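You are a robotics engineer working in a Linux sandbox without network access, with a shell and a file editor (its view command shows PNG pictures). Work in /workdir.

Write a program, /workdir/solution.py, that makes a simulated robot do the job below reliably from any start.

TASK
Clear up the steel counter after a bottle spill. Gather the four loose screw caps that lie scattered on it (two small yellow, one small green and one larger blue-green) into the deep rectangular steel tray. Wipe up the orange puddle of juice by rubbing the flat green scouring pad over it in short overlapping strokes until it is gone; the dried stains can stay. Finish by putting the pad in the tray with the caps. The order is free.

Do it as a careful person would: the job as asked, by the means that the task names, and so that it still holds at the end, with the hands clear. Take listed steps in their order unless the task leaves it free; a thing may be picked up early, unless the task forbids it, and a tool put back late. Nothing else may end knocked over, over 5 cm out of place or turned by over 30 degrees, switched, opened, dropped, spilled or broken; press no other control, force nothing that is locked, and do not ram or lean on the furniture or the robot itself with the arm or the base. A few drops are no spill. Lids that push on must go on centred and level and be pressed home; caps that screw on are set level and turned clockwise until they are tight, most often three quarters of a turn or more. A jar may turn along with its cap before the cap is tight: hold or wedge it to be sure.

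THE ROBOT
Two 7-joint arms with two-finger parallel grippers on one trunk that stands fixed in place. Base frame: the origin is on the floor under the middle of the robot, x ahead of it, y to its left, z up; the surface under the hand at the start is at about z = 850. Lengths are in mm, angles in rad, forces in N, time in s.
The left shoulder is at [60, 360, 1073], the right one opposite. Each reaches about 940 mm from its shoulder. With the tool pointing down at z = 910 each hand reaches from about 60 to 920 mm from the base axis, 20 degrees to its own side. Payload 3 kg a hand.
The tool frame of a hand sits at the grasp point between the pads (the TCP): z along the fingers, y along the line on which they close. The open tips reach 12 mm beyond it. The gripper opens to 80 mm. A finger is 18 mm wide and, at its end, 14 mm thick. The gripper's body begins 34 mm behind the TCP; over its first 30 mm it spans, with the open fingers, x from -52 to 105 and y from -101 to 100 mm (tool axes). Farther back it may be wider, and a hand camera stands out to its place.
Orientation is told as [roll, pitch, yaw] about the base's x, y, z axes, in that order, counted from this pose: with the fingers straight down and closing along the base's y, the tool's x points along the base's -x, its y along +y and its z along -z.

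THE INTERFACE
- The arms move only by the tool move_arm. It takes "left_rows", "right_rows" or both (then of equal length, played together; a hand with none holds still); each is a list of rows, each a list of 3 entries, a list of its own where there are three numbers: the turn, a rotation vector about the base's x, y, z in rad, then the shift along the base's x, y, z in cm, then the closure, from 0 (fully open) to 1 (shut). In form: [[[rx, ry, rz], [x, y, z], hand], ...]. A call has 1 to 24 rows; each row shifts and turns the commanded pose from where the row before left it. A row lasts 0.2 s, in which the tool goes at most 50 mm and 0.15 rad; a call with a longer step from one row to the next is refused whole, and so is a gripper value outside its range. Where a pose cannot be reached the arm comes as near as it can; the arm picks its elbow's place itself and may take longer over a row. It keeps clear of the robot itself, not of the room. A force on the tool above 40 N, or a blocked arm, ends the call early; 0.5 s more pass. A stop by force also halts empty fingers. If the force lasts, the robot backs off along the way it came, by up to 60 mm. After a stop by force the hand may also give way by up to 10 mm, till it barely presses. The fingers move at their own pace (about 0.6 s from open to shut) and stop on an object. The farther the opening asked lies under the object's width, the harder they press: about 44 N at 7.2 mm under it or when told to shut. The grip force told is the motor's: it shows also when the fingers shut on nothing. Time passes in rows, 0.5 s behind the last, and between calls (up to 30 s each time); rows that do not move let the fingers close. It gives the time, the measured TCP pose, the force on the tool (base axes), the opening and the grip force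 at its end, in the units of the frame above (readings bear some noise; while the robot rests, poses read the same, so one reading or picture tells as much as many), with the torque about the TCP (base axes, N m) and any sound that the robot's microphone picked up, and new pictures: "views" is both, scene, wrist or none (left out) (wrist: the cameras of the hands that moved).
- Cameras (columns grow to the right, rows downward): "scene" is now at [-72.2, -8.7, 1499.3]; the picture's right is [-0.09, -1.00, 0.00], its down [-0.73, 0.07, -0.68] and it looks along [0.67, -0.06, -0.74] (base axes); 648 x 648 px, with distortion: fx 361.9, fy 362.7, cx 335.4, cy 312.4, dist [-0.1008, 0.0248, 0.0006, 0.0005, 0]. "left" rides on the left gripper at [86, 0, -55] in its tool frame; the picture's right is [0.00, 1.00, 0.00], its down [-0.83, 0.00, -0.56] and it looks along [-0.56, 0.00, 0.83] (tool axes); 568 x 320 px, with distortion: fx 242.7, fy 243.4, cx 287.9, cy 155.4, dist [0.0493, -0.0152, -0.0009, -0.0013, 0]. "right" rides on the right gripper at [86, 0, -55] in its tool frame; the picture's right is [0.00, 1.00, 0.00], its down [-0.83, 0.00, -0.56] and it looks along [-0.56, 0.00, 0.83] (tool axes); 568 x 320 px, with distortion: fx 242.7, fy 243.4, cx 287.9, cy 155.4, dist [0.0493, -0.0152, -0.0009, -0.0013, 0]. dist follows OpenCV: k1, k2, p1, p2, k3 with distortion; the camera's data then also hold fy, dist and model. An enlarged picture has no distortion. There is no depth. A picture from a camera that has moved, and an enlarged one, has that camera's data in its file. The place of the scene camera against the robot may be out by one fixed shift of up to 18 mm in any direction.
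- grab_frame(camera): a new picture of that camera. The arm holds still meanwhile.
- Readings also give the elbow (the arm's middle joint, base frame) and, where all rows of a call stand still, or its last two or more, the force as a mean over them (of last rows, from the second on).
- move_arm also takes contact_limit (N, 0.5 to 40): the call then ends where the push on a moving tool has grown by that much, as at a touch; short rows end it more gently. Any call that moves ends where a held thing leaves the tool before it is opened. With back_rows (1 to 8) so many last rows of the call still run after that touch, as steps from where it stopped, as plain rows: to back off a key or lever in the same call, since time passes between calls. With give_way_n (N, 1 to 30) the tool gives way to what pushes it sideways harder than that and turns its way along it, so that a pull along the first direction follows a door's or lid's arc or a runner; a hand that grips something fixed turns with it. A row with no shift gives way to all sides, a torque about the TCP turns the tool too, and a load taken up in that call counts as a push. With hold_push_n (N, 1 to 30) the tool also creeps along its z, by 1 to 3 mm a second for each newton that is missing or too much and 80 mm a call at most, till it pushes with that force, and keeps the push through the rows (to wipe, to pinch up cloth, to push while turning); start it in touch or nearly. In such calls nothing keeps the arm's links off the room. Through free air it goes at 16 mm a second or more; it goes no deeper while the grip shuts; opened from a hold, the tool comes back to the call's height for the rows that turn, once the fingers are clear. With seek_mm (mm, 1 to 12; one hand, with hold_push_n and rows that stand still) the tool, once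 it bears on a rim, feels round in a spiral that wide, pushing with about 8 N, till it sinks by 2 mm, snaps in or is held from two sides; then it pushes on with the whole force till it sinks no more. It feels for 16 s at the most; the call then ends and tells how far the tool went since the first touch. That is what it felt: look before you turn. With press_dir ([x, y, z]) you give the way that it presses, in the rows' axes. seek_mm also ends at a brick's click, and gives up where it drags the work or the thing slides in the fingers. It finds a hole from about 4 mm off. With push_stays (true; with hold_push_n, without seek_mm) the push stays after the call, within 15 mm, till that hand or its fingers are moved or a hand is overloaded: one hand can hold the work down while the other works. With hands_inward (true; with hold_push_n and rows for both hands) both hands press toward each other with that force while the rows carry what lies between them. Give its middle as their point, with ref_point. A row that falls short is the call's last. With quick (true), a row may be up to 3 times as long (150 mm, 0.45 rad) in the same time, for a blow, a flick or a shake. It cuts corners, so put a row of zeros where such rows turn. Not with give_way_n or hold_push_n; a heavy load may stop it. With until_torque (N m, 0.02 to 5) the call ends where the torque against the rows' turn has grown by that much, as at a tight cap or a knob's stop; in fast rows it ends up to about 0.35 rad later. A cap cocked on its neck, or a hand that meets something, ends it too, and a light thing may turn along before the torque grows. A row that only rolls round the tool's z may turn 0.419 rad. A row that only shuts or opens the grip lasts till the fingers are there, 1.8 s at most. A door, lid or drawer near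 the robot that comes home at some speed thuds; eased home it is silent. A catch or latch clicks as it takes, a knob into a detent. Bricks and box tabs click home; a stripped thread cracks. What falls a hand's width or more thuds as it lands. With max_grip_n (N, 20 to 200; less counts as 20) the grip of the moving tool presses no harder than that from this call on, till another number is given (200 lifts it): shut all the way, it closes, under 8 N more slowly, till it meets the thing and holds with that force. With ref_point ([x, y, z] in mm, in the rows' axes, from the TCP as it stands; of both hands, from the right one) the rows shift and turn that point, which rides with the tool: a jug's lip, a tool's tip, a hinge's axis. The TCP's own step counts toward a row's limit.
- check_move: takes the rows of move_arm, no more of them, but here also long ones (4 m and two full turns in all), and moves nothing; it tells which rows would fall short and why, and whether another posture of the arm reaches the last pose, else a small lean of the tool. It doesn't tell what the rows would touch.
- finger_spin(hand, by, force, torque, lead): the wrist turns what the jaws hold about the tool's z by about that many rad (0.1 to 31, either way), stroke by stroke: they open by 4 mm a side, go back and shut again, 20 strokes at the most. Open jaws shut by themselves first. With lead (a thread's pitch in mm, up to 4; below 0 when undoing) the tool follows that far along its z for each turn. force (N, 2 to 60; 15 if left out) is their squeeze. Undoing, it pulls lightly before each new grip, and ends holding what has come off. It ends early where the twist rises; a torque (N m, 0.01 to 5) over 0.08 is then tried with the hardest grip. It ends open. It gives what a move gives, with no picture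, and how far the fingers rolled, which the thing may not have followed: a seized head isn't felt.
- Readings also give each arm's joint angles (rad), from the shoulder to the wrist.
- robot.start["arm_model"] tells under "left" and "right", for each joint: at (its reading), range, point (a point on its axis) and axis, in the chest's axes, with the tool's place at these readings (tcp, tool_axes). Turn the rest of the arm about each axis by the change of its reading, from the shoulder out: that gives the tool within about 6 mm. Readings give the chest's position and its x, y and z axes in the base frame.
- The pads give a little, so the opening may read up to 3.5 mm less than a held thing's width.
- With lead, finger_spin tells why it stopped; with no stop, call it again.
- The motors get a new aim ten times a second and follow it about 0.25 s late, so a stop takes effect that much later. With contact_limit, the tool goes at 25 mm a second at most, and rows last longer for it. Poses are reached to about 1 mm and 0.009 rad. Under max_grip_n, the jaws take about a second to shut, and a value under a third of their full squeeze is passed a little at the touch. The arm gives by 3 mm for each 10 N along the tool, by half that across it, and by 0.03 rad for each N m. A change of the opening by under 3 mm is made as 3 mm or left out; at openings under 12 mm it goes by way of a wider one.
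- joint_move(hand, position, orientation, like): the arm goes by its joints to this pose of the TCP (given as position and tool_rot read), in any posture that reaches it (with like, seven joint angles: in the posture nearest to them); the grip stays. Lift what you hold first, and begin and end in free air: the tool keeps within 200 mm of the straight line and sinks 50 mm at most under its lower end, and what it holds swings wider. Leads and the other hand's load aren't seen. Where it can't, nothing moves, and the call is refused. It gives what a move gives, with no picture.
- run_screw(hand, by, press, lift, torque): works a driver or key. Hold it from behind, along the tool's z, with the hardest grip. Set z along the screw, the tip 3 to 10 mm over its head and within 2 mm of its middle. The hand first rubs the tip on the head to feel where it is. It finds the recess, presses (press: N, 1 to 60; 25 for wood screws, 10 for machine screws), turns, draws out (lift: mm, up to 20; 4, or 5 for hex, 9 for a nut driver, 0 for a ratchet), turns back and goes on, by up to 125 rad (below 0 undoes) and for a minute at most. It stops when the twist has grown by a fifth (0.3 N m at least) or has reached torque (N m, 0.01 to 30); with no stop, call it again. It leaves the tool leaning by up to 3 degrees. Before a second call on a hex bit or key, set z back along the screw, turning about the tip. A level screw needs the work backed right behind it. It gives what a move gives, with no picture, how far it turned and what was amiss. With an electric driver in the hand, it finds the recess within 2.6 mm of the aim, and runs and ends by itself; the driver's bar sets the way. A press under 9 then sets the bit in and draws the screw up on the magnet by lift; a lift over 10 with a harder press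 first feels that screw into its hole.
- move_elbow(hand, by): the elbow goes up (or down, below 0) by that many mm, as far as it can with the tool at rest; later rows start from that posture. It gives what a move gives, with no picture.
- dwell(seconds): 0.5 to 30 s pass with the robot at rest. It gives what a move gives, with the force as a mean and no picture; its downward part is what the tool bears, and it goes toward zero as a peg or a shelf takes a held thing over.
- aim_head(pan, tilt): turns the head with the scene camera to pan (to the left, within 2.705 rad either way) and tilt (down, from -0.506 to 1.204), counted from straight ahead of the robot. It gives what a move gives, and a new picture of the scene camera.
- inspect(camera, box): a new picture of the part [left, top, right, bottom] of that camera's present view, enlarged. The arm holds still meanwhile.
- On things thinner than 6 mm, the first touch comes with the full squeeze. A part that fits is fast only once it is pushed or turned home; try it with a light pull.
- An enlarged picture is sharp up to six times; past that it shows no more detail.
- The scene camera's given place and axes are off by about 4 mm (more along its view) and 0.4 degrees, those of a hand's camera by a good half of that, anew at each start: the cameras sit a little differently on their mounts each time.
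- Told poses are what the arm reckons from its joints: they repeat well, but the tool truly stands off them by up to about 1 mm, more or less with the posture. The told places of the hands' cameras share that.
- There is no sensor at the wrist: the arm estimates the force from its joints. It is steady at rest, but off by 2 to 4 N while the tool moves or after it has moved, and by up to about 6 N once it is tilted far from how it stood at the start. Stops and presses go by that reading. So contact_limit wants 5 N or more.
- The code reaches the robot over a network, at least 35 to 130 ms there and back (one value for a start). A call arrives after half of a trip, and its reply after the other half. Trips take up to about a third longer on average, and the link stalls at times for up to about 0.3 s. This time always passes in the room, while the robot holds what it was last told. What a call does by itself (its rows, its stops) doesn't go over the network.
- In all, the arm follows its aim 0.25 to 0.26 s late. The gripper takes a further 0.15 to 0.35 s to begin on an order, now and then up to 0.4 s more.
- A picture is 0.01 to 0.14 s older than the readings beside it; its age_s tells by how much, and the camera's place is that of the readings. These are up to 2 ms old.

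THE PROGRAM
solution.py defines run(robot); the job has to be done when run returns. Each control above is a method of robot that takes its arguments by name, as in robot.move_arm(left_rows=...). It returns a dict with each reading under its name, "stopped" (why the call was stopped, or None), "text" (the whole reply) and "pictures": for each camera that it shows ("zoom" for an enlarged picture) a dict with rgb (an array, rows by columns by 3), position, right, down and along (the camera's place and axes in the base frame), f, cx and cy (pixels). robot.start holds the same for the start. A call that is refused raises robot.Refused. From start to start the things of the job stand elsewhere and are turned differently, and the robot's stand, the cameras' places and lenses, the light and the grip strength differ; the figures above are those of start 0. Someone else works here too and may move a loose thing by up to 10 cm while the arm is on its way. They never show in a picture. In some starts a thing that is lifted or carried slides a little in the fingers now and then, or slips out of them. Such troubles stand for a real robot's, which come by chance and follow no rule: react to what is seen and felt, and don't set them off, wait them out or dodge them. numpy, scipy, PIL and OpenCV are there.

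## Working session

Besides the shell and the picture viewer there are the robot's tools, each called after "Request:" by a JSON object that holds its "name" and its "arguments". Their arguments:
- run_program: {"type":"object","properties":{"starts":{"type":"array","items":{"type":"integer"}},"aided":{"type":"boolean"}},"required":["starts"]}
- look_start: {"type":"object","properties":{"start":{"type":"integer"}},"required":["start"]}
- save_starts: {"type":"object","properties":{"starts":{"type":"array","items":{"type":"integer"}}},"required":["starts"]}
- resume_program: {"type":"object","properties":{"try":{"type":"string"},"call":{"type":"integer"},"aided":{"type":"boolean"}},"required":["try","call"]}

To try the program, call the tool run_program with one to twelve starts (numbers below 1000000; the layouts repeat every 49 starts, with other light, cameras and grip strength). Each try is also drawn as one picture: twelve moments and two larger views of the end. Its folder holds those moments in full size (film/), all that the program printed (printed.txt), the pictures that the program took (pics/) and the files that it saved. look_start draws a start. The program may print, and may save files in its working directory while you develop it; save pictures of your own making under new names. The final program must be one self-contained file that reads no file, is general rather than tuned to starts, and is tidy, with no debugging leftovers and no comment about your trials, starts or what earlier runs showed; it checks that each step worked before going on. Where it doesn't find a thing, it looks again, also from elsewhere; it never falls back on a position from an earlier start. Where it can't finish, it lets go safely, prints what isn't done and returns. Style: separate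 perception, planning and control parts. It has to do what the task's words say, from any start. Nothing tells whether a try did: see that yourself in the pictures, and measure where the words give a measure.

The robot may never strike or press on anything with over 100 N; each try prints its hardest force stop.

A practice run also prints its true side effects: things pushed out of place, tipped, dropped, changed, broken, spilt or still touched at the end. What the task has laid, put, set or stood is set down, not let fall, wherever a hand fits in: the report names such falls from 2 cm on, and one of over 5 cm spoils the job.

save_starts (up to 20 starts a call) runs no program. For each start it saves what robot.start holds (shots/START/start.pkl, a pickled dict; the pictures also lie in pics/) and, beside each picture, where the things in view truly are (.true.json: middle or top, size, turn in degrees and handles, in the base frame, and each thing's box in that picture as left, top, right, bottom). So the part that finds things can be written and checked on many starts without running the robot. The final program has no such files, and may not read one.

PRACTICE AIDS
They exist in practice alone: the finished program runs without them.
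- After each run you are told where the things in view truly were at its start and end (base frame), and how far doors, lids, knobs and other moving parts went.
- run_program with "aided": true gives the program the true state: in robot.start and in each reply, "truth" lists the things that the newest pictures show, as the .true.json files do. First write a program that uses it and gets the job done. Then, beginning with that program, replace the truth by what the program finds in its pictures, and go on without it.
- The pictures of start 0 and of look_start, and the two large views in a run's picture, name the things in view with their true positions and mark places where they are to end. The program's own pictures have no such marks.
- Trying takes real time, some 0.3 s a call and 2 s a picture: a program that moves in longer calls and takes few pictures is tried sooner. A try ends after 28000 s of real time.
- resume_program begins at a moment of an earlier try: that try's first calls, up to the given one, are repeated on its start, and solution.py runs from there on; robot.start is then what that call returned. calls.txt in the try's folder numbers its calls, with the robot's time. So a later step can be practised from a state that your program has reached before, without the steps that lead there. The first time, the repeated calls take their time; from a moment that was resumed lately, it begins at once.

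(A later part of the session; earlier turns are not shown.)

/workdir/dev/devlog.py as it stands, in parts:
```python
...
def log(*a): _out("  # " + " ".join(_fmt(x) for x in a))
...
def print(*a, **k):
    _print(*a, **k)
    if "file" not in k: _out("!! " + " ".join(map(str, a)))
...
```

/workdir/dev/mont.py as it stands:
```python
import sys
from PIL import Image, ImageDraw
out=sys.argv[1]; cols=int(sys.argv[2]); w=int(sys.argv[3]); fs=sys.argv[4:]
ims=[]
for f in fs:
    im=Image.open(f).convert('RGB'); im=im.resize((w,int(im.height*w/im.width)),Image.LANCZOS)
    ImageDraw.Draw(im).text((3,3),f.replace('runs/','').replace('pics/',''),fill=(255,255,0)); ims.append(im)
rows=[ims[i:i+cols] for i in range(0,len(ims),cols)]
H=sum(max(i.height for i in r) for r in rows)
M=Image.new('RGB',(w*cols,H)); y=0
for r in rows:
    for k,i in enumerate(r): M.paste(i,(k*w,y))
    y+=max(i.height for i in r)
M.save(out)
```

```bash
cd /workdir; grep -v "tray fit" runs/033_start28/log.txt | sed -n '1,400p' | grep -n -E "^!!|^  #|      T|max_25" | uniq -f1 | cut -c1-200 | head -130
```

```text
2:      T lid[447, 80, 855] steel[530, -156, 900]y-75 lid[477, -400, 855] lid[577, -410, 861] lid[547, 90, 855] scour[650, 170, 855]
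7:  # survey Tray[ 531.5 -153.1]105.5 stored [] loose [green[445.9  77.6]0.71x2 yellow[546.5  88.2]0.70x2 yellow[ 481.6 -397.1]0.74x2 teal[ 581.4 -409.1]0.67x2 green[287.3  81.4]0.66x1] Pad[655.3 175.
9:      T lid[447, 80, 855] steel[530, -156, 900]y-75 lid[477, -400, 855] lid[577, -410, 861] lid[547, 90, 855] scour[650, 170, 855]
10:  # hover teal[ 576.5 -405.7]0.84x1 Pose[ 576.5 -405.7  870. ]y105l0 40.91
13:      T lid[447, 80, 855] steel[530, -156, 900]y-75 lid[477, -400, 855] lid[577, -410, 861] lid[547, 90, 855] scour[650, 170, 855]
14:  # near teal[ 576.  -406.5]0.90x1
16:[20] t=18.8 r Pose[ 576.3 -406.4  869.6]y106l-0 F=[0.2 0.9 0.5] w=47.0 g=20.5 max_25.0 
17:  # rest Pose[ 568.2 -117.1  865. ]y15l0 15.40 475.23
19:      T lid[447, 80, 855] steel[530, -156, 900]y-75 lid[477, -400, 855] lid[697, -332, 862]tilt180 lid[547, 90, 855] scour[650, 170, 855]
20:!! Looking again: the right hand did not arrive (stopped in row 7 (right hand): the held thing left the tool; the commanded pose is now the measured one).
26:  # survey Tray[ 530.5 -152. ]105.2 stored [] loose [green[446.4  77.4]0.72x2 yellow[547.   87.9]0.69x2 yellow[ 481.9 -397.2]0.74x2 green[286.2  80.9]0.67x1] Pad[655.3 176.1]97.3/0.86 [503.  227.6]
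28:  # hover yellow[ 477.2 -396.1]0.88x1 Pose[ 477.2 -396.1  865.5]y95l7 18.18
31:      T lid[447, 80, 855] steel[530, -156, 900]y-75 lid[477, -400, 855] lid[547, 90, 855] scour[650, 170, 855]
32:  # near yellow[ 476.5 -395.4]0.89x1
34:[42] t=41.8 r Pose[ 477.7 -396.9  865.6]y95l7 F=[0.  0.6 0.9] w=26.3 g=22.7 max_25.0 
35:  # rest Pose[ 567.3 -116.1  865. ]y15l0 15.40 474.89
37:      T lid[447, 80, 855] steel[530, -156, 900]y-75 lid[563, -116, 980]tilt11 lid[547, 90, 855] scour[650, 170, 855]
41:      T lid[447, 80, 855] steel[530, -156, 900]y-75 lid[562, -117, 859] lid[547, 90, 855] scour[650, 170, 855]
42:  # placed yellow[ 567.6 -114.2]0.87x1
46:      T lid[447, 80, 855] steel[530, -156, 900]y-75 lid[562, -117, 859] lid[547, 90, 855] scour[650, 170, 855]
47:  # hover green[446.3  79.4]0.83x1 Pose[446.3  79.4 865.5]y-75l0 30.88
50:      T lid[447, 80, 855] steel[530, -156, 900]y-75 lid[562, -117, 859] lid[547, 90, 855] scour[650, 170, 855]
51:  # near green[446.5  80.5]0.90x1
53:[71] t=70.0 l Pose[446.5  79.5 865.6]y-75l1 F=[-2.4 -0.9  0.1] w=26.3 g=22.0 max_25.0 
54:  # relay Pose[508.  159.5 863. ]y-75l0 143.96
59:      T lid[507, 160, 855] steel[530, -156, 900]y-75 lid[562, -117, 859] lid[547, 90, 855] scour[650, 170, 855]
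62:      T lid[507, 160, 855] steel[530, -156, 900]y-75 lid[547, 90, 855] scour[650, 170, 855]
63:  # hover green[311.2  55.5]0.44x1 Pose[311.2  55.5 865.5]y-25l0 42.65
66:      T lid[507, 160, 855] steel[530, -156, 900]y-75 lid[547, 90, 855] scour[650, 170, 855]
67:  # near None
69:      T lid[507, 160, 855] steel[530, -156, 900]y-75 lid[547, 90, 855] scour[650, 170, 855]
70:  # TRAY MOVED Tray[ 405.1 -263.6]90.3
71:  # hover green[310.3  89.8]0.41x1 Pose[310.3  89.8 865.5]y-20l0 78.65
74:      T lid[507, 160, 855] steel[530, -156, 900]y-75 lid[547, 90, 855] scour[650, 170, 855]
75:  # near None
77:      T lid[507, 160, 855] steel[530, -156, 900]y-75 lid[547, 90, 855] scour[650, 170, 855]
78:  # hover green[307.2 102.6]0.44x1 Pose[307.2 102.6 865.5]y-20l0 91.42
81:      T lid[507, 160, 855] steel[530, -156, 900]y-75 lid[547, 90, 855] scour[650, 170, 855]
82:  # near None
84:      T lid[507, 160, 855] steel[530, -156, 900]y-75 lid[547, 90, 855] scour[650, 170, 855]
85:  # hover green[306.6 108.3]0.44x1 Pose[306.6 108.3 865.5]y-20l0 97.14
88:      T lid[507, 160, 855] steel[530, -156, 900]y-75 lid[547, 90, 855] scour[650, 170, 855]
89:  # near None
91:      T lid[507, 160, 855] steel[530, -156, 900]y-75 lid[547, 90, 855] scour[650, 170, 855]
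92:  # TRAY MOVED Tray[ 457.1 -151.8]100.0
93:  # hover green[306.2 110.9]0.44x1 Pose[306.2 110.9 865.5]y10l0 21.44
96:      T lid[507, 160, 855] steel[530, -156, 900]y-75 lid[547, 90, 855] scour[650, 170, 855]
97:  # near None
99:[129] t=134.5 r Pose[306.5 110.9 866.3]y10l0 F=[-0.9  0.7  1.4] w=0.0 g=16.5 max_25.0 
100:!! Looking again: the right hand does not hold its load.
110:  # survey Tray[ 530.5 -152.7]105.7 stored [yellow[ 563.5 -109.8]0.77x1] loose [yellow[545.6  86.5]0.75x2 green[507.6 158.1]0.71x4 green[649.7 242.4]0.43x1 teal[ 707.8 -331.9]0.62x1 green[285.9  8
112:  # hover teal[ 693.7 -325.5]0.71x1 Pose[ 693.7 -325.5  870. ]y116l14 14.14
115:  # near teal[ 693.7 -323.9]0.74x1
117:[158] t=166.1 r Pose[ 694.3 -324.2  870.4]y116l14 F=[ 1.4 -1.   0.2] w=46.6 g=20.1 max_25.0 
118:  # rest Pose[ 480.5 -140.8  865. ]y196l0 15.40 386.12
120:      T lid[507, 160, 855] steel[530, -156, 900]y-75 lid[562, -117, 859] lid[491, -137, 988]tilt166 lid[547, 90, 855] scour[650, 170, 855]
124:      T lid[507, 160, 855] steel[530, -156, 900]y-75 lid[562, -117, 859] lid[493, -137, 865]tilt180 lid[547, 90, 855] scour[650, 170, 855]
125:  # placed teal[ 481.6 -139.5]0.75x1
129:      T lid[507, 160, 855] steel[530, -156, 900]y-75 lid[562, -117, 859] lid[493, -137, 865]tilt180 lid[547, 90, 855] scour[650, 170, 855]
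130:  # hover yellow[545.9  89.4]0.83x1 Pose[545.9  89.4 865.5]y-74l0 14.30
133:      T lid[507, 160, 855] steel[530, -156, 900]y-75 lid[562, -117, 859] lid[493, -137, 865]tilt180 lid[547, 90, 855] scour[650, 170, 855]
134:  # near yellow[546.3  91.1]0.89x1
136:[193] t=197.8 l Pose[546.2  90.5 864.8]y-74l0 F=[-1.9 -1.6 -1.4] w=26.3 g=22.5 max_25.0 
137:  # relay Pose[502.8 186.4 863. ]y-74l0 171.32
142:      T lid[507, 160, 855] steel[530, -156, 900]y-75 lid[562, -117, 859] lid[493, -137, 865]tilt180 lid[504, 187, 861]tilt25 scour[650, 170, 855]
146:  # hover green[507.  162.2]0.69x1 Pose[507.  162.2 865.5]y106l0 41.90
149:      T lid[507, 160, 855] steel[530, -156, 900]y-75 lid[562, -117, 859] lid[493, -137, 865]tilt180 lid[504, 187, 861]tilt25 scour[650, 170, 855]
150:  # near green[506.1 162.9]0.81x1
152:[222] t=227.2 r Pose[507.3 163.  865.2]y106l-0 F=[ 1.4 -0.2 -0.6] w=26.3 g=22.4 max_25.0 
153:  # rest Pose[ 580.6 -164.5  865. ]y16l0 15.40 468.08
155:      T lid[577, -167, 985] steel[530, -156, 900]y-75 lid[562, -117, 859] lid[493, -137, 865]tilt180 lid[503, 192, 855] scour[650, 170, 855]
159:      T lid[577, -165, 859] steel[530, -156, 900]y-75 lid[562, -117, 859] lid[493, -137, 865]tilt180 lid[503, 192, 855] scour[650, 170, 855]
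160:  # placed green[ 584.2 -161.9]0.87x1
163:      T lid[577, -165, 859] steel[530, -156, 900]y-75 lid[562, -117, 859] lid[493, -137, 865]tilt180 lid[503, 192, 855] scour[650, 170, 855]
164:  # hover yellow[507.5 223. ]0.37x1 Pose[507.5 223.  865.5]y76l0 65.40
166:      T lid[577, -165, 859] steel[530, -156, 900]y-75 lid[562, -117, 859] lid[493, -137, 865]tilt180 lid[503, 192, 855] scour[650, 170, 855]
167:  # hover yellow[504.6 195.8]0.43x1 Pose[504.6 195.8 865.5]y116l0 58.99
170:      T lid[577, -165, 859] steel[530, -156, 900]y-75 lid[562, -117, 859] lid[493, -137, 865]tilt180 lid[503, 192, 855] scour[650, 170, 855]
171:  # near yellow[491.1 221.4]0.48x1
173:      T lid[577, -165, 859] steel[530, -156, 900]y-75 lid[562, -117, 859] lid[493, -137, 865]tilt180 lid[503, 192, 855] scour[650, 170, 855]
174:  # hover yellow[483.7 222.2]0.44x1 Pose[483.7 222.2 865.5]y146l0 65.68
177:      T lid[577, -165, 859] steel[530, -156, 900]y-75 lid[562, -117, 859] lid[493, -137, 865]tilt180 lid[503, 192, 855] scour[650, 170, 855]
178:  # near yellow[486.1 219.4]0.52x1
180:[265] t=267.5 r Pose[484.2 220.5 865. ]y146l0 F=[-0.5 -0.1  0.7] w=0.0 g=12.8 max_25.0 
181:!! Looking again: the right hand does not hold its load.
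188:      T lid[577, -165, 859] steel[530, -156, 900]y-75 lid[562, -117, 859] lid[493, -137, 865]tilt180 lid[503, 192, 855] scour[650, 170, 855]
193:  # survey Tray[ 530.2 -152. ]105.4 stored [yellow[ 563.2 -109.7]0.77x1 green[ 579.8 -159.3]0.80x1 teal[ 491.5 -128.1]0.55x1] loose [yellow[503.5 191.2]0.62x2 green[285.3  81.2]0.65x1] Pad[654.4 1
196:      T lid[577, -165, 859] steel[530, -156, 900]y-75 lid[562, -117, 859] lid[493, -137, 865]tilt180 lid[503, 192, 855] scour[650, 170, 855]
197:  # hover yellow[507.7 222.6]0.40x1 Pose[507.7 222.6 865.5]y75l0 64.43
200:      T lid[577, -165, 859] steel[530, -156, 900]y-75 lid[562, -117, 859] lid[493, -137, 865]tilt180 lid[503, 192, 855] scour[650, 170, 855]
201:  # near yellow[505.3 222.2]0.46x1
203:[296] t=303.6 r Pose[507.  222.3 865.5]y75l0 F=[-0.2 -0.4  1.7] w=0.0 g=13.7 max_25.0 
204:!! Looking again: the right hand does not hold its load.
210:      T lid[577, -165, 859] steel[530, -156, 900]y-75 lid[562, -117, 859] lid[493, -137, 865]tilt180 lid[503, 192, 855] scour[650, 170, 855]
215:  # survey Tray[ 530.8 -152.3]105.5 stored [yellow[ 563.8 -109.3]0.77x1 green[ 580.2 -159.4]0.80x1 teal[ 491.8 -127.6]0.59x1] loose [yellow[503.7 191.1]0.61x2 green[286.4  81.7]0.68x1] Pad[655.1 1
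218:      T lid[577, -165, 859] steel[530, -156, 900]y-75 lid[562, -117, 859] lid[493, -137, 865]tilt180 lid[503, 192, 855] scour[650, 170, 855]
219:  # hover yellow[507.8 222.9]0.39x1 Pose[507.8 222.9 865.5]y76l0 64.96
222:      T lid[577, -165, 859] steel[530, -156, 900]y-75 lid[562, -117, 859] lid[493, -137, 865]tilt180 lid[503, 192, 855] scour[650, 170, 855]
223:  # near yellow[505.3 222.5]0.45x1
225:[325] t=335.6 r Pose[506.9 222.8 866.1]y76l0 F=[0.4 0.2 0.2] w=0.0 g=15.5 max_25.0 
226:!! Looking again: the right hand does not hold its load.
232:      T lid[577, -165, 859] steel[530, -156, 900]y-75 lid[562, -117, 859] lid[493, -137, 865]tilt180 lid[503, 192, 855] scour[650, 170, 855]
237:  # survey Tray[ 530.7 -151.8]105.2 stored [yellow[ 563.4 -109.4]0.78x1 green[ 580.1 -159.3]0.80x1 teal[ 491.9 -127.9]0.56x1] loose [yellow[503.6 190.8]0.61x2 green[285.9  81.5]0.66x1] Pad[655.3 1
240:      T lid[577, -165, 859] steel[530, -156, 900]y-75 lid[562, -117, 859] lid[493, -137, 865]tilt180 lid[503, 192, 855] scour[650, 170, 855]
241:  # hover yellow[507.5 223. ]0.39x1 Pose[507.5 223.  865.5]y75l0 64.64
244:      T lid[577, -165, 859] steel[530, -156, 900]y-75 lid[562, -117, 859] lid[493, -137, 865]tilt180 lid[503, 192, 855] scour[650, 170, 855]
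245:  # near yellow[503.4 194.9]0.45x1
247:      T lid[577, -165, 859] steel[530, -156, 900]y-75 lid[562, -117, 859] lid[493, -137, 865]tilt180 lid[503, 192, 855] scour[650, 170, 855]
248:  # hover yellow[504.1 196.1]0.42x1 Pose[504.1 196.1 865.5]y115l0 59.20
251:      T lid[577, -165, 859] steel[530, -156, 900]y-75 lid[562, -117, 859] lid[493, -137, 865]tilt180 lid[503, 192, 855] scour[650, 170, 855]
252:  # near yellow[490.6 221.2]0.50x1
254:      T lid[577, -165, 859] steel[530, -156, 900]y-75 lid[562, -117, 859] lid[493, -137, 865]tilt180 lid[503, 192, 855] scour[650, 170, 855]
255:  # hover yellow[483.4 221.4]0.42x1 Pose[483.4 221.4 865.5]y145l0 64.61
258:      T lid[577, -165, 859] steel[530, -156, 900]y-75 lid[562, -117, 859] lid[493, -137, 865]tilt180 lid[503, 192, 855] scour[650, 170, 855]
259:  # near yellow[486.7 219.1]0.51x1
261:[373] t=387.1 r Pose[484.9 220.3 865.4]y145l-0 F=[ 0.  -2.4  1.6] w=0.0 g=19.7 max_25.0 
262:!! Looking again: the right hand does not hold its load.
268:      T lid[577, -165, 859] steel[530, -156, 900]y-75 lid[562, -117, 859] lid[493, -137, 865]tilt180 lid[503, 192, 855] scour[650, 170, 855]
273:  # survey Tray[ 530.5 -152.9]105.4 stored [yellow[ 563.5 -109.8]0.77x1 green[ 580.1 -159.4]0.80x1 teal[ 492.6 -128.7]0.57x1] loose [yellow[503.9 190.7]0.63x2 green[286.4  80.8]0.69x1] Pad[654.6 1
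274:!! Looking again: a cap is not in sight.
276:      T lid[577, -165, 859] steel[530, -156, 900]y-75 lid[562, -117, 859] lid[493, -137, 865]tilt180 lid[503, 192, 855] scour[650, 170, 855]
282:  # survey Tray[ 530.7 -152.1]105.1 stored [yellow[ 563.6 -109.5]0.77x1 green[ 580.1 -159.1]0.80x1 teal[ 491.6 -127.8]0.56x1] loose [yellow[498.4 188.8]0.64x2 green[285.9  81.8]0.68x1] Pad[647.9 1
283:!! Looking again: a cap is not in sight.
285:      T lid[577, -165, 859] steel[530, -156, 900]y-75 lid[562, -117, 859] lid[493, -137, 865]tilt180 lid[503, 192, 855] scour[650, 170, 855]
291:  # survey Tray[ 530.9 -152.7]105.2 stored [yellow[ 563.4 -109.4]0.77x1 green[ 580.  -159.4]0.80x1 teal[ 491.8 -128.2]0.56x1] loose [yellow[503.7 189.9]0.68x2 green[675.1 241.2]0.52x1 green[285.9 
294:      T lid[577, -165, 859] steel[530, -156, 900]y-75 lid[562, -117, 859] lid[493, -137, 865]tilt180 lid[503, 192, 855] scour[650, 170, 855]
295:  # pad hover Pad[649.  169.8]98.0/0.94 Pose[649.  169.8 871. ]y-82l0
298:      T lid[577, -165, 859] steel[530, -156, 900]y-75 lid[562, -117, 859] lid[493, -137, 865]tilt180 lid[503, 192, 855] scour[650, 170, 855]
299:  # pad near True
311:      T lid[577, -165, 859] steel[530, -156, 900]y-75 lid[562, -117, 859] lid[493, -137, 865]tilt180 lid[418, 190, 855] scour[643, 180, 889]
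```

```bash
cd /workdir; grep -l "TRAY MOVED" runs/*/log.txt; grep -B1 "TRAY MOVED" runs/03[23]*/log.txt | cut -c1-150; for s in 1 26; do echo == $s; grep -v "tray fit" runs/033_start$s/log.txt | grep -E "^!!|^  #|max_25|      T" | uniq | awk '/^      T/{t=$0; next} {print substr($0,1,170)} /^!!|relay|placed/{print substr(t,1,170)}' | sed -n '8,70p'; done; ls runs/033_start28/pics | grep png | sed -n '1,60p' | tr '\n' ' '
```

```text
runs/016_start1042/log.txt
runs/016_start2021/log.txt
runs/016_start3061/log.txt
runs/016_start4979/log.txt
runs/016_start597/log.txt
runs/016_start9825/log.txt
runs/032_start9/log.txt
runs/033_start28/log.txt
runs/032_start9/log.txt-  # tray fit Tray[405.7 -98.6]86.5 0.68 0.40
runs/032_start9/log.txt:  # TRAY MOVED Tray[405.7 -98.6]86.5
--
runs/033_start28/log.txt-  # tray fit Tray[ 405.1 -263.6]90.3 0.69 0.39
runs/033_start28/log.txt:  # TRAY MOVED Tray[ 405.1 -263.6]90.3
--
runs/033_start28/log.txt-  # tray fit Tray[ 457.1 -151.8]100.0 0.91 0.35
runs/033_start28/log.txt:  # TRAY MOVED Tray[ 457.1 -151.8]100.0
== 1
  # hover yellow[ 458.5 -398. ]0.87x1 Pose[ 458.5 -398.   865.5]y91l0 124.47
  # near yellow[ 458.2 -397.6]0.90x1
[50] t=47.8 r Pose[ 458.9 -397.9  865.6]y91l0 F=[-0.1 -0.7  0.6] w=26.4 g=25.1 max_25.0 
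  # rest Pose[557.2 -77.7 865. ]y91l0 16.40 483.90
  # placed yellow[554.1 -73.4]0.87x1
      T lid[431, 80, 855] steel[536, -89, 900]y0 lid[557, -80, 859] lid[508, -45, 865] lid[531, 90, 855] scour[700, 170, 855]
  # hover green[429.5  80.6]0.83x1 Pose[429.5  80.6 865.5]y-89l20 10.54
  # near green[429.8  83.4]0.83x1
[82] t=79.3 l Pose[429.5  81.3 865.4]y-89l20 F=[ 2.2  0.1 -1. ] w=26.4 g=24.2 max_25.0 
  # relay Pose[544.3 179.9 863. ]y-89l20 135.21
      T lid[431, 80, 855] steel[536, -89, 900]y0 lid[557, -80, 859] lid[508, -45, 865] lid[531, 90, 855] scour[700, 170, 855]
  # hover green[327.8 101.1]0.54x1 Pose[327.8 101.1 865.5]y-19l0 15.41
  # near None
  # hover green[341.5 105.8]0.51x1 Pose[341.5 105.8 865.5]y-19l14 21.07
  # near None
  # hover green[324.4 116.2]0.52x1 Pose[324.4 116.2 865.5]y-19l0 23.94
  # near None
  # hover green[340.6 113.4]0.51x1 Pose[340.6 113.4 865.5]y-19l7 16.88
  # near None
  # hover green[336.2 116. ]0.51x1 Pose[336.2 116.  865.5]y-19l7 21.76
  # near None
!! Looking again: the green cap does not keep its place.
      T lid[547, 178, 855] steel[536, -89, 900]y0 lid[531, 90, 855] scour[700, 170, 855]
  # survey Tray[533.8 -86.8]0.0 stored [yellow[555.7 -75.2]0.78x1 teal[504.8 -40. ]0.75x1] loose [green[546.5 175.3]0.74x3 yellow[530.5  87.3]0.72x2 green[660.1 231.9]0.6
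  # hover yellow[529.5  90.4]0.80x1 Pose[529.5  90.4 865.5]y-90l20 17.75
  # near yellow[530.5  93.9]0.79x1
[168] t=168.8 l Pose[528.6  91.4 865.4]y-90l20 F=[ 1.6  1.8 -1.5] w=26.4 g=24.4 max_25.0 
  # relay Pose[544.  204.6 863. ]y-90l20 158.92
      T lid[547, 178, 855] steel[536, -89, 900]y0 lid[557, -80, 859] lid[508, -45, 865] lid[531, 90, 855] scour[700, 170, 855]
  # hover green[541.2 203.1]0.80x1 Pose[541.2 203.1 865.5]y90l0 52.40
  # near green[541.1 202.4]0.72x1
[203] t=200.9 r Pose[541.7 204.  866.1]y90l-0 F=[ 0.1 -0.6 -0.5] w=26.4 g=24.7 max_25.0 
  # rest Pose[598.8 -86.8 865. ]y0l0 11.40 516.19
!! Looking again: the green cap is not where it was set down.
      T lid[547, 175, 855] steel[536, -89, 900]y0 lid[557, -80, 859] lid[508, -45, 865] lid[598, -86, 859] scour[700, 170, 855]
  # survey Tray[533.5 -88.1]0.4 stored [yellow[597.7 -81.7]0.78x1 yellow[556.  -75.2]0.77x1 teal[505. -40.]0.72x1] loose [green[547.2 173.4]0.74x3 green[668.  232.9]0.67x
  # hover green[544.5 177.9]0.87x1 Pose[544.5 177.9 865.5]y90l0 28.35
  # near green[544.1 176.8]0.93x1
[246] t=238.5 r Pose[544.8 177.  865.9]y90l-0 F=[0.3 1.  0.1] w=26.4 g=24.8 max_25.0 
  # rest Pose[458.5 -88.6 865. ]y180l0 11.40 394.32
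  # placed green[452.6 -90.1]0.88x1
      T lid[461, -87, 859] steel[536, -89, 900]y0 lid[557, -80, 859] lid[508, -45, 865] lid[598, -86, 859] scour[700, 170, 855]
  # pad hover Pad[699.2 170.1]98.0/0.93 Pose[699.2 170.1 871. ]y-82l0
  # pad near True
  # juice left 0 True
  # relay Pose[542.4 185.9 863. ]y-82l0 141.42
      T lid[461, -87, 859] steel[536, -89, 900]y0 lid[557, -80, 859] lid[508, -45, 865] lid[598, -86, 859] scour[692, 187, 890]
  # pad placed Pad[550.  186.2]97.8/0.93
      T lid[461, -87, 859] steel[536, -89, 900]y0 lid[557, -80, 859] lid[508, -45, 865] lid[598, -86, 859] scour[551, 187, 855]
  # pad hover Pad[548.1 188.7]98.1/0.93 Pose[548.1 188.7 871. ]y98l0
  # pad near True
  # rest Pose[528.5 -78.1 868. ]y90l0 17.70 458.88
  # pad placed Pad[526.4 -60.6]91.2/0.64
      T lid[461, -87, 859] steel[536, -89, 900]y0 lid[598, -78, 859] lid[491, -23, 865] lid[622, -89, 859] scour[533, -80, 867]
  # survey Tray[533.4 -87. ]0.4 stored [yellow[622.4 -83.9]0.77x1 yellow[596.4 -71.9]0.62x1 green[456.1 -83.6]0.83x1 teal[504.9 -38.9]0.72x1] loose [green[324.9  80.7]0.7
  # juice left 0 True
!! The caps and the pad are in the tray, and the puddle is wiped up.
      T lid[461, -87, 859] steel[536, -89, 900]y0 lid[598, -78, 859] lid[491, -23, 865] lid[622, -89, 859] scour[533, -80, 867]
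== 26
  # hover yellow[ 400.5 -400.3]0.88x1 Pose[ 400.5 -400.3  865.5]y94l0 104.59
  # near yellow[ 399.7 -403.4]0.92x1
[48] t=44.5 r Pose[ 400.6 -401.5  865.4]y94l-0 F=[-0.4  0.   1.5] w=26.5 g=21.6 max_25.0 
  # rest Pose[546.1 -89.  865. ]y94l0 16.40 468.41
  # placed yellow[548.3 -86.3]0.91x1
      T lid[368, 80, 855] steel[519, -101, 900]y-175 lid[547, -88, 859] lid[493, -57, 865] lid[468, 90, 855] scour[650, 170, 855]
  # hover green[364.2  81.1]0.86x1 Pose[364.2  81.1 865.5]y-76l7 19.85
  # near green[363.6  85.8]0.89x1
[82] t=75.2 l Pose[364.3  82.4 866.3]y-75l7 F=[-0.2 -0.7  0.6] w=26.2 g=21.8 max_25.0 
  # relay Pose[510.3 167.  863. ]y-76l7 135.44
      T lid[368, 80, 855] steel[519, -101, 900]y-175 lid[547, -88, 859] lid[493, -57, 865] lid[468, 90, 855] scour[650, 170, 855]
  # hover green[293.5  91.1]0.48x1 Pose[293.5  91.1 865.5]y-16l0 31.95
  # near None
  # hover green[298.1  99.3]0.46x1 Pose[298.1  99.3 865.5]y-16l0 29.10
  # near None
  # hover green[300.4 103.3]0.45x1 Pose[300.4 103.3 865.5]y-16l0 28.20
  # near None
  # hover green[301.4 105. ]0.43x1 Pose[301.4 105.  865.5]y-16l0 27.85
  # near None
[132] t=128.1 r Pose[301.5 104.5 864.7]y-16l0 F=[-1.   0.3  1.6] w=0.0 g=15.8 max_25.0 
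!! Looking again: the right hand does not hold its load.
      T lid[511, 164, 855] steel[519, -101, 900]y-175 lid[493, -57, 865] lid[468, 90, 855] scour[650, 170, 855]
  # survey Tray[ 522.5 -100.5]4.2 stored [yellow[550.3 -85. ]0.78x1 teal[496.  -55.1]0.75x1] loose [yellow[465.4  87.7]0.73x2 green[508.  162.3]0.72x3 green[597.3 229. ]0
  # hover yellow[464.   91.6]0.84x1 Pose[464.   91.6 865.5]y-86l7 20.77
  # near yellow[464.7  96.3]0.89x1
[160] t=159.0 l Pose[465.   93.  865.9]y-86l7 F=[-0.6 -0.3 -0.3] w=26.2 g=21.8 max_25.0 
  # relay Pose[507.2 190.5 863. ]y-86l7 158.81
      T lid[511, 164, 855] steel[519, -101, 900]y-175 lid[547, -88, 859] lid[493, -57, 865] lid[468, 90, 855] scour[650, 170, 855]
  # hover green[510.2 186.4]0.80x1 Pose[510.2 186.4 865.5]y114l0 21.33
  # near green[509.8 185.1]0.66x1
[190] t=189.3 r Pose[509.9 185.8 865.9]y114l0 F=[-1.8 -0.2  0.7] w=27.0 g=21.9 max_25.0 
  # rest Pose[ 447.7 -106.   865. ]y184l0 11.40 375.27
!! Looking again: the green cap is not where it was set down.
      T lid[512, 163, 855] steel[519, -101, 900]y-175 lid[547, -88, 859] lid[493, -57, 865] lid[449, -107, 859] scour[650, 170, 855]
  # survey Tray[ 521.5 -101.2]4.6 stored [yellow[ 451.1 -105.4]0.83x1 yellow[550.3 -84.7]0.78x1 teal[495.9 -54.3]0.71x1] loose [green[508.3 161.5]0.72x3 green[596.1 228.3
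  # hover green[513.6 163.5]0.85x1 Pose[513.6 163.5 865.5]y95l0 26.90
  # near green[513.9 159.3]0.90x1
[234] t=229.1 r Pose[514.6 161.6 865.9]y95l-0 F=[-1.1 -0.2 -0.1] w=26.5 g=21.7 max_25.0 
  # rest Pose[596.3 -95.1 865. ]y5l0 11.40 509.97
  # placed green[599.1 -95.6]0.90x1
      T lid[598, -95, 859] steel[519, -101, 900]y-175 lid[547, -88, 859] lid[493, -57, 865] lid[449, -107, 859] scour[650, 170, 855]
  # pad hover Pad[646.1 172. ]98.2/0.96 Pose[646.1 172.  871. ]y-82l0
  # pad near True
  # juice left 0 True
  # relay Pose[502.9 177.4 863. ]y-82l0 146.69
      T lid[598, -95, 859] steel[519, -101, 900]y-175 lid[547, -88, 859] lid[493, -57, 865] lid[449, -107, 859] scour[648, 186, 892]
  # pad placed Pad[507.4 176.9]97.8/0.95
      T lid[598, -95, 859] steel[519, -101, 900]y-175 lid[547, -88, 859] lid[493, -57, 865] lid[449, -107, 859] scour[512, 176, 855]
  # pad hover Pad[514.6 176.7]97.9/0.97 Pose[514.6 176.7 871. ]y98l0
  # pad near True
  # rest Pose[530.7 -90.4 868. ]y95l0 17.70 454.28
  # pad placed Pad[531.8 -76.4]93.8/0.69
      T lid[613, -97, 859] steel[519, -101, 900]y-175 lid[586, -85, 859] lid[465, -48, 865] lid[449, -107, 859] scour[532, -90, 868]
  # survey Tray[ 523.  -100.3]3.8 stored [yellow[ 451.1 -105.8]0.82x1 yellow[592.9 -82.6]0.63x1 green[617.6 -95.5]0.82x1 teal[498.  -53.1]0.71x1] loose [green[282.6  76.9
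  # juice left 0 True
!! The caps and the pad are in the tray, and the puddle is wiped up.
      T lid[613, -97, 859] steel[519, -101, 900]y-175 lid[586, -85, 859] lid[465, -48, 865] lid[449, -107, 859] scour[532, -90, 868]
000_left.png 000_right.png 000_scene.png 001_left.png 001_right.png 001_scene.png 002_right.png 003_right.png 003_scene.png 005_right.png 009_right.png 009_scene.png 012_left.png 012_right.png 012_scene.png 013_right.png 014_right.png 014_scene.png 016_right.png 020_right.png 020_scene.png 024_right.png 028_left.png 028_scene.png 030_left.png 039_left.png 042_right.png 042_scene.png 044_right.png 046_right.png 046_scene.png 048_right.png 050_right.png 050_scene.png 052_right.png 054_right.png 054_scene.png 056_right.png 057_right.png 057_scene.png 059_right.png 070_left.png 070_right.png 070_scene.png 072_right.png 073_right.png 073_scene.png 075_right.png 079_right.png 079_scene.png 082_right.png 086_left.png 086_scene.png 088_left.png 095_left.png 098_right.png 098_scene.png 100_right.png 103_right.png 103_scene.png 
```

```bash
cd /workdir; grep -B1 "TRAY MOVED" runs/016*/log.txt | cut -c1-150 | head -30; python3 - <<'E'
import glob,re,numpy as np
rows=[]
for f in glob.glob('runs/0[123][0-9]_*/log.txt'):
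    n=int(f[5:8])
    if n<17: continue
    ref=None; L=open(f).read().split('\n')
    for l in L:
        m=re.search(r'survey Tray\[\s*(\S+)\s+(\S+?)\s*\](\S+)',l)
        if m: ref=np.array([float(m[1]),float(m[2])]); break
    if ref is None: continue
    for l in L:
        m=re.search(r'tray fit Tray\[\s*(\S+)\s+(\S+?)\s*\](\S+) (\S+) (\S+)',l)
        if m: rows.append((np.hypot(float(m[1])-ref[0],float(m[2])-ref[1]),float(m[4]),float(m[5]),n))
R=np.array(rows); good=R[:,0]<40
print(len(R),good.sum())
for lo,hi in ((0,.2),(.2,.3),(.3,.35),(.35,.45),(.45,.6),(.6,.8),(.8,1.01)):
    k=(R[:,2]>=lo)&(R[:,2]<hi); g=R[k&good,1]; b=R[k&~good,1]
    print(lo,hi,'good',len(g),np.percentile(g,[0,2,10,50]).round(2) if len(g) else '', 'bad',len(b),np.sort(b)[::-1][:8])
E
```

```text
runs/016_start1042/log.txt-  # tray fit Tray[ 641.2 -144.2]-0.5 1.60 0.36
runs/016_start1042/log.txt:  # TRAY MOVED Tray[ 641.2 -144.2]-0.5
--
runs/016_start2021/log.txt-  # tray fit Tray[ 458.3 -245.5]1.3 1.36 0.74
runs/016_start2021/log.txt:  # TRAY MOVED Tray[ 458.3 -245.5]1.3
--
runs/016_start3061/log.txt-  # tray fit Tray[ 542.4 -200.5]103.1 1.31 0.41
runs/016_start3061/log.txt:  # TRAY MOVED Tray[ 542.4 -200.5]103.1
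--
runs/016_start4979/log.txt-  # tray fit Tray[ 470.5 -208.6]5.8 1.22 0.73
runs/016_start4979/log.txt:  # TRAY MOVED Tray[ 470.5 -208.6]5.8
--
runs/016_start597/log.txt-  # tray fit Tray[516.1 -92.9]84.8 1.38 0.68
runs/016_start597/log.txt:  # TRAY MOVED Tray[516.1 -92.9]84.8
--
runs/016_start9825/log.txt-  # tray fit Tray[ 429.7 -211.8]7.8 1.31 0.74
runs/016_start9825/log.txt:  # TRAY MOVED Tray[ 429.7 -211.8]7.8
514 490
0 0.2 good 0  bad 0 []
0.2 0.3 good 7 [1.26 1.29 1.39 1.58] bad 6 [1.38 1.1  1.09 1.06 1.02 0.84]
0.3 0.35 good 3 [1.46 1.46 1.47 1.52] bad 6 [1.   0.97 0.95 0.93 0.91 0.6 ]
0.35 0.45 good 13 [1.13 1.17 1.28 1.41] bad 9 [1.12 0.97 0.94 0.91 0.76 0.76 0.72 0.69]
0.45 0.6 good 75 [1.15 1.19 1.32 1.66] bad 0 []
0.6 0.8 good 148 [1.07 1.1  1.21 1.54] bad 0 []
0.8 1.01 good 244 [0.82 0.94 1.04 1.2 ] bad 3 [0.94 0.9  0.89]
```

```bash
cd /workdir; python3 dev/mont.py dev/a.png 3 520 runs/033_start28/pics/046_scene.png runs/033_start28/pics/057_scene.png runs/033_start28/pics/098_right.png; ls runs/033_start28/pics | grep right.png | sed -n '25,50p' | tr '\n' ' '
```

```text
073_right.png 075_right.png 079_right.png 082_right.png 098_right.png 100_right.png 103_right.png 106_right.png 108_right.png 109_right.png 111_right.png 112_right.png 114_right.png 123_right.png 124_right.png 126_right.png 128_right.png 136_right.png 137_right.png 139_right.png 141_right.png 149_right.png 150_right.png 152_right.png 154_right.png 155_right.png 
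```

View /workdir/dev/a.png

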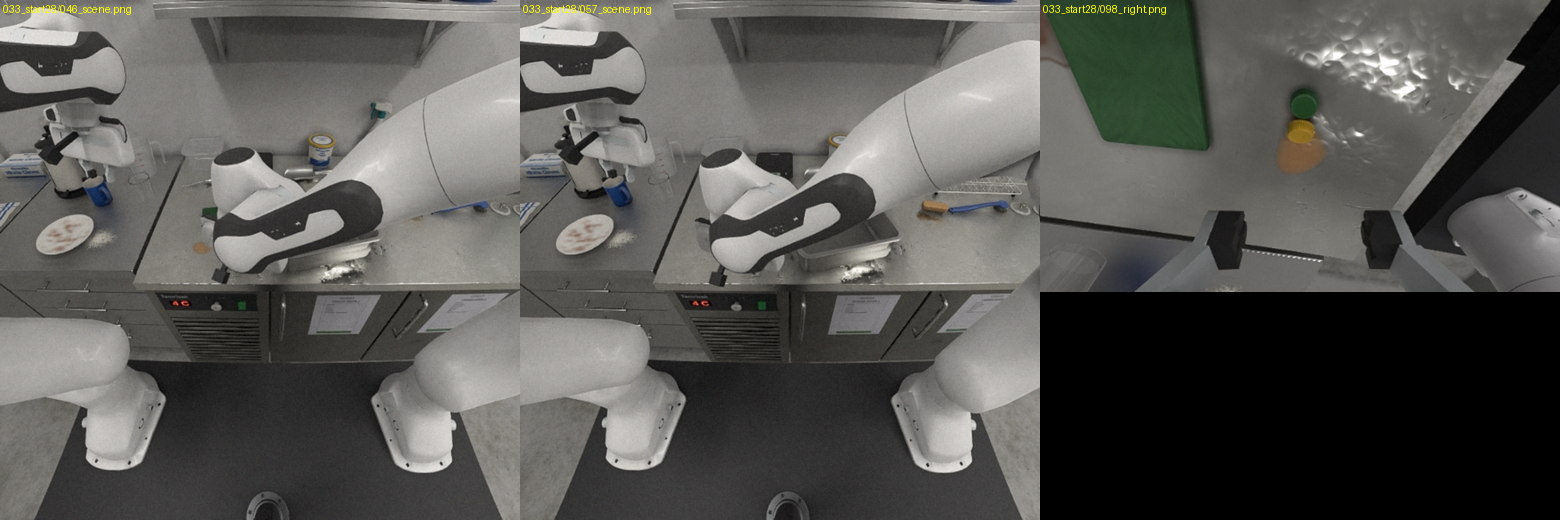

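```bash
cd /workdir; python3 dev/mont.py dev/b.png 2 700 runs/033_start28/pics/108_right.png runs/033_start28/pics/109_right.png runs/033_start28/pics/124_right.png runs/033_start28/pics/126_right.png; python3 - <<'E'
import glob,re,numpy as np
for f in sorted(glob.glob('runs/0[123][0-9]_*/log.txt')):
    n=int(f[5:8])
    if n<17: continue
    ref=None; L=open(f).read().split('\n')
    for l in L:
        m=re.search(r'survey Tray\[\s*(\S+)\s+(\S+?)\s*\](\S+)',l)
        if m: ref=np.array([float(m[1]),float(m[2])]); break
    if ref is None: continue
    for l in L:
        m=re.search(r'tray fit Tray\[\s*(\S+)\s+(\S+?)\s*\](\S+) (\S+) (\S+)',l)
        if m and np.hypot(float(m[1])-ref[0],float(m[2])-ref[1])>40 and float(m[5])>=.35: print(f,ref,l)
E
```

```text
runs/032_start18/log.txt [ 600.3 -209.8]   # tray fit Tray[ 473.2 -221.4]2.9 0.89 1.00
runs/032_start18/log.txt [ 600.3 -209.8]   # tray fit Tray[ 473.1 -222.1]2.7 0.90 0.84
runs/032_start18/log.txt [ 600.3 -209.8]   # tray fit Tray[ 472.2 -221.6]2.9 0.94 0.86
runs/032_start2/log.txt [ 651.3 -157.2]   # tray fit Tray[ 562.3 -147.5]181.8 0.76 0.39
runs/032_start2/log.txt [ 651.3 -157.2]   # tray fit Tray[ 565.7 -154.3]189.0 0.76 0.38
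runs/032_start9/log.txt [522.1 -92.1]   # tray fit Tray[405.7 -98.6]86.5 0.68 0.40
runs/032_start9/log.txt [522.1 -92.1]   # tray fit Tray[447.2 -86.1]88.5 1.12 0.41
runs/033_start23/log.txt [ 541.9 -206.5]   # tray fit Tray[ 460.8 -189.1]100.9 0.94 0.36
runs/033_start28/log.txt [ 531.5 -153.1]   # tray fit Tray[ 405.3 -261.8]90.3 0.72 0.35
runs/033_start28/log.txt [ 531.5 -153.1]   # tray fit Tray[ 405.1 -263.6]90.3 0.69 0.39
runs/033_start28/log.txt [ 531.5 -153.1]   # tray fit Tray[ 457.1 -151.8]100.0 0.91 0.35
runs/033_start9/log.txt [521.6 -95.1]   # tray fit Tray[446.6 -87.5]88.7 0.97 0.41
```

```bash
cd /workdir; grep -v "^      T" runs/032_start18/log.txt | grep -B22 -A14 "473.2 -221.4" | cut -c1-190
```

```text
[137] t=84.0 r Pose[478.9  76.9 864.9]y85l-0 F=[0.4 0.  2.9] w=26.4 g=22.4 cont8.0 
[139] t=85.1 r Pose[478.9  76.7 863.7]y85l-0 F=[ 0.2  0.1 -0.4] w=40.3 g=0.1  
[141] t=86.0 r Pose[478.9  76.9 878.7]y85l-0 F=[ 1.  -0.2  0.2] w=40.3 g=0.0  
[145] t=89.0 l Pose[ 490.   374.7 1180. ]y-20l-14 F=[-1.3 -1.3  1.1] w=13.8 g=0.1  
[150] t=93.5 r Pose[ 490.3 -521.2 1180.3]y20l-14 F=[ 0.4 -0.9 -0.1] w=40.3 g=0.1  
[157] t=96.7 l Pose[ 490.5  101.8 1180.1]y-20l-15 F=[-1.2 -1.3  2.6] w=13.8 g=0.0  
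[157] t=96.7 r Pose[ 490.3 -518.6 1180. ]y20l-14 F=[ 0.4  0.  -0.6] w=13.3 g=0.1  
  # tray fit Tray[ 598.6 -209.6]5.5 1.07 1.00
[161] t=99.6 r Pose[ 598.1 -208.7 1109.5]y90l-17 F=[ 1.4 -0.9 -0.6] w=80.1 g=0.0  
  # tray fit Tray[ 600. -209.]5.4 1.82 0.64
  # survey Tray[ 600. -209.]5.4 stored [yellow[ 628. -196.]0.78x1 teal[ 573.5 -164.7]0.77x1] loose [green[480.4  76.3]0.75x3 yellow[581.   88.1]0.71x4 green[324.6  80.9]0.68x1] Pad[707.1 176
[165] t=103.0 l Pose[ 489.9  374.9 1179.2]y-20l-14 F=[-1.6 -0.7  3.2] w=13.8 g=0.0  
[170] t=105.2 r Pose[479.8  76.7 995.6]y85l-0 F=[ 0.9 -2.2  0.3] w=53.0 g=0.1  
  # tray fit Tray[ 599.5 -216.1]6.8 1.26 0.50
  # hover green[481.4  77.5]0.86x1 Pose[481.4  77.5 865.5]y85l0 42.88
[171] t=106.4 r Pose[482.4  77.8 995.2]y85l0 F=[ 1.2 -1.2 -1.3] w=53.0 g=0.1  
[177] t=111.1 r Pose[480.7  77.6 888.3]y85l-0 F=[ 1.4  0.  -0.9] w=53.0 g=0.1 cont8.0 
  # near green[480.7  74.6]0.89x1
[180] t=113.1 r Pose[481.9  75.8 864.4]y85l0 F=[ 0.8 -0.4  0.5] w=53.0 g=0.0 cont8.0 
[183] t=115.4 r Pose[481.9  75.9 864.6]y85l0 F=[ 0.8 -0.7  0.4] w=26.4 g=21.7 max_25.0 
  # rest Pose[ 674.7 -201.9  865. ]y5l0 11.40 546.80
[193] t=119.6 r Pose[ 674.3 -202.2  995.4]y6l-0 F=[ 0.1 -0.7 -1.3] w=26.4 g=21.6  
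  # tray fit Tray[ 473.2 -221.4]2.9 0.89 1.00
[207] t=126.5 r Pose[ 674.4 -201.6  868.6]y5l-0 F=[ 1.1 -0.5  0.7] w=26.4 g=21.5 cont8.0 stopped in row 21 (right hand): the force on the tool changed by as much as was asked; the commanded 
[209] t=127.6 r Pose[ 674.4 -201.6  868.6]y5l-0 F=[ 1.  -0.5  0.4] w=40.3 g=0.0  
[211] t=128.6 r Pose[ 674.4 -201.5  897.9]y5l-0 F=[ 0.7 -0.2 -1.6] w=40.3 g=0.1  
  # placed green[ 679.5 -203.3]0.88x1
[213] t=129.9 r Pose[ 674.8 -202.3  995.8]y5l-0 F=[ 0.5 -0.6 -0.7] w=40.3 g=0.1  
[218] t=132.7 r Pose[581.5  87.3 994.6]y86l0 F=[ 0.4 -1.2 -1.5] w=53.4 g=0.0  
  # tray fit Tray[ 473.1 -222.1]2.7 0.90 0.84
  # hover yellow[579.7  88.2]0.86x1 Pose[579.7  88.2 865.5]y85l0 44.28
[220] t=133.9 r Pose[578.9  89.3 995.4]y85l-0 F=[ 1.4  0.1 -0.6] w=53.4 g=0.0  
[226] t=138.8 r Pose[580.4  87.9 886.8]y85l0 F=[ 0.6 -0.8  0.3] w=53.4 g=0.1 cont8.0 
  # near yellow[578.8  85.4]0.91x1
[229] t=140.6 r Pose[579.8  87.2 866.3]y85l0 F=[-0.2 -0.4 -0.6] w=53.4 g=0.0 cont8.0 
[233] t=143.2 r Pose[579.8  87.  866.1]y85l0 F=[-0.3 -0.8 -0.4] w=26.4 g=21.6 max_25.0 
  # rest Pose[ 525.3 -216.   865. ]y185l0 11.40 399.24
```

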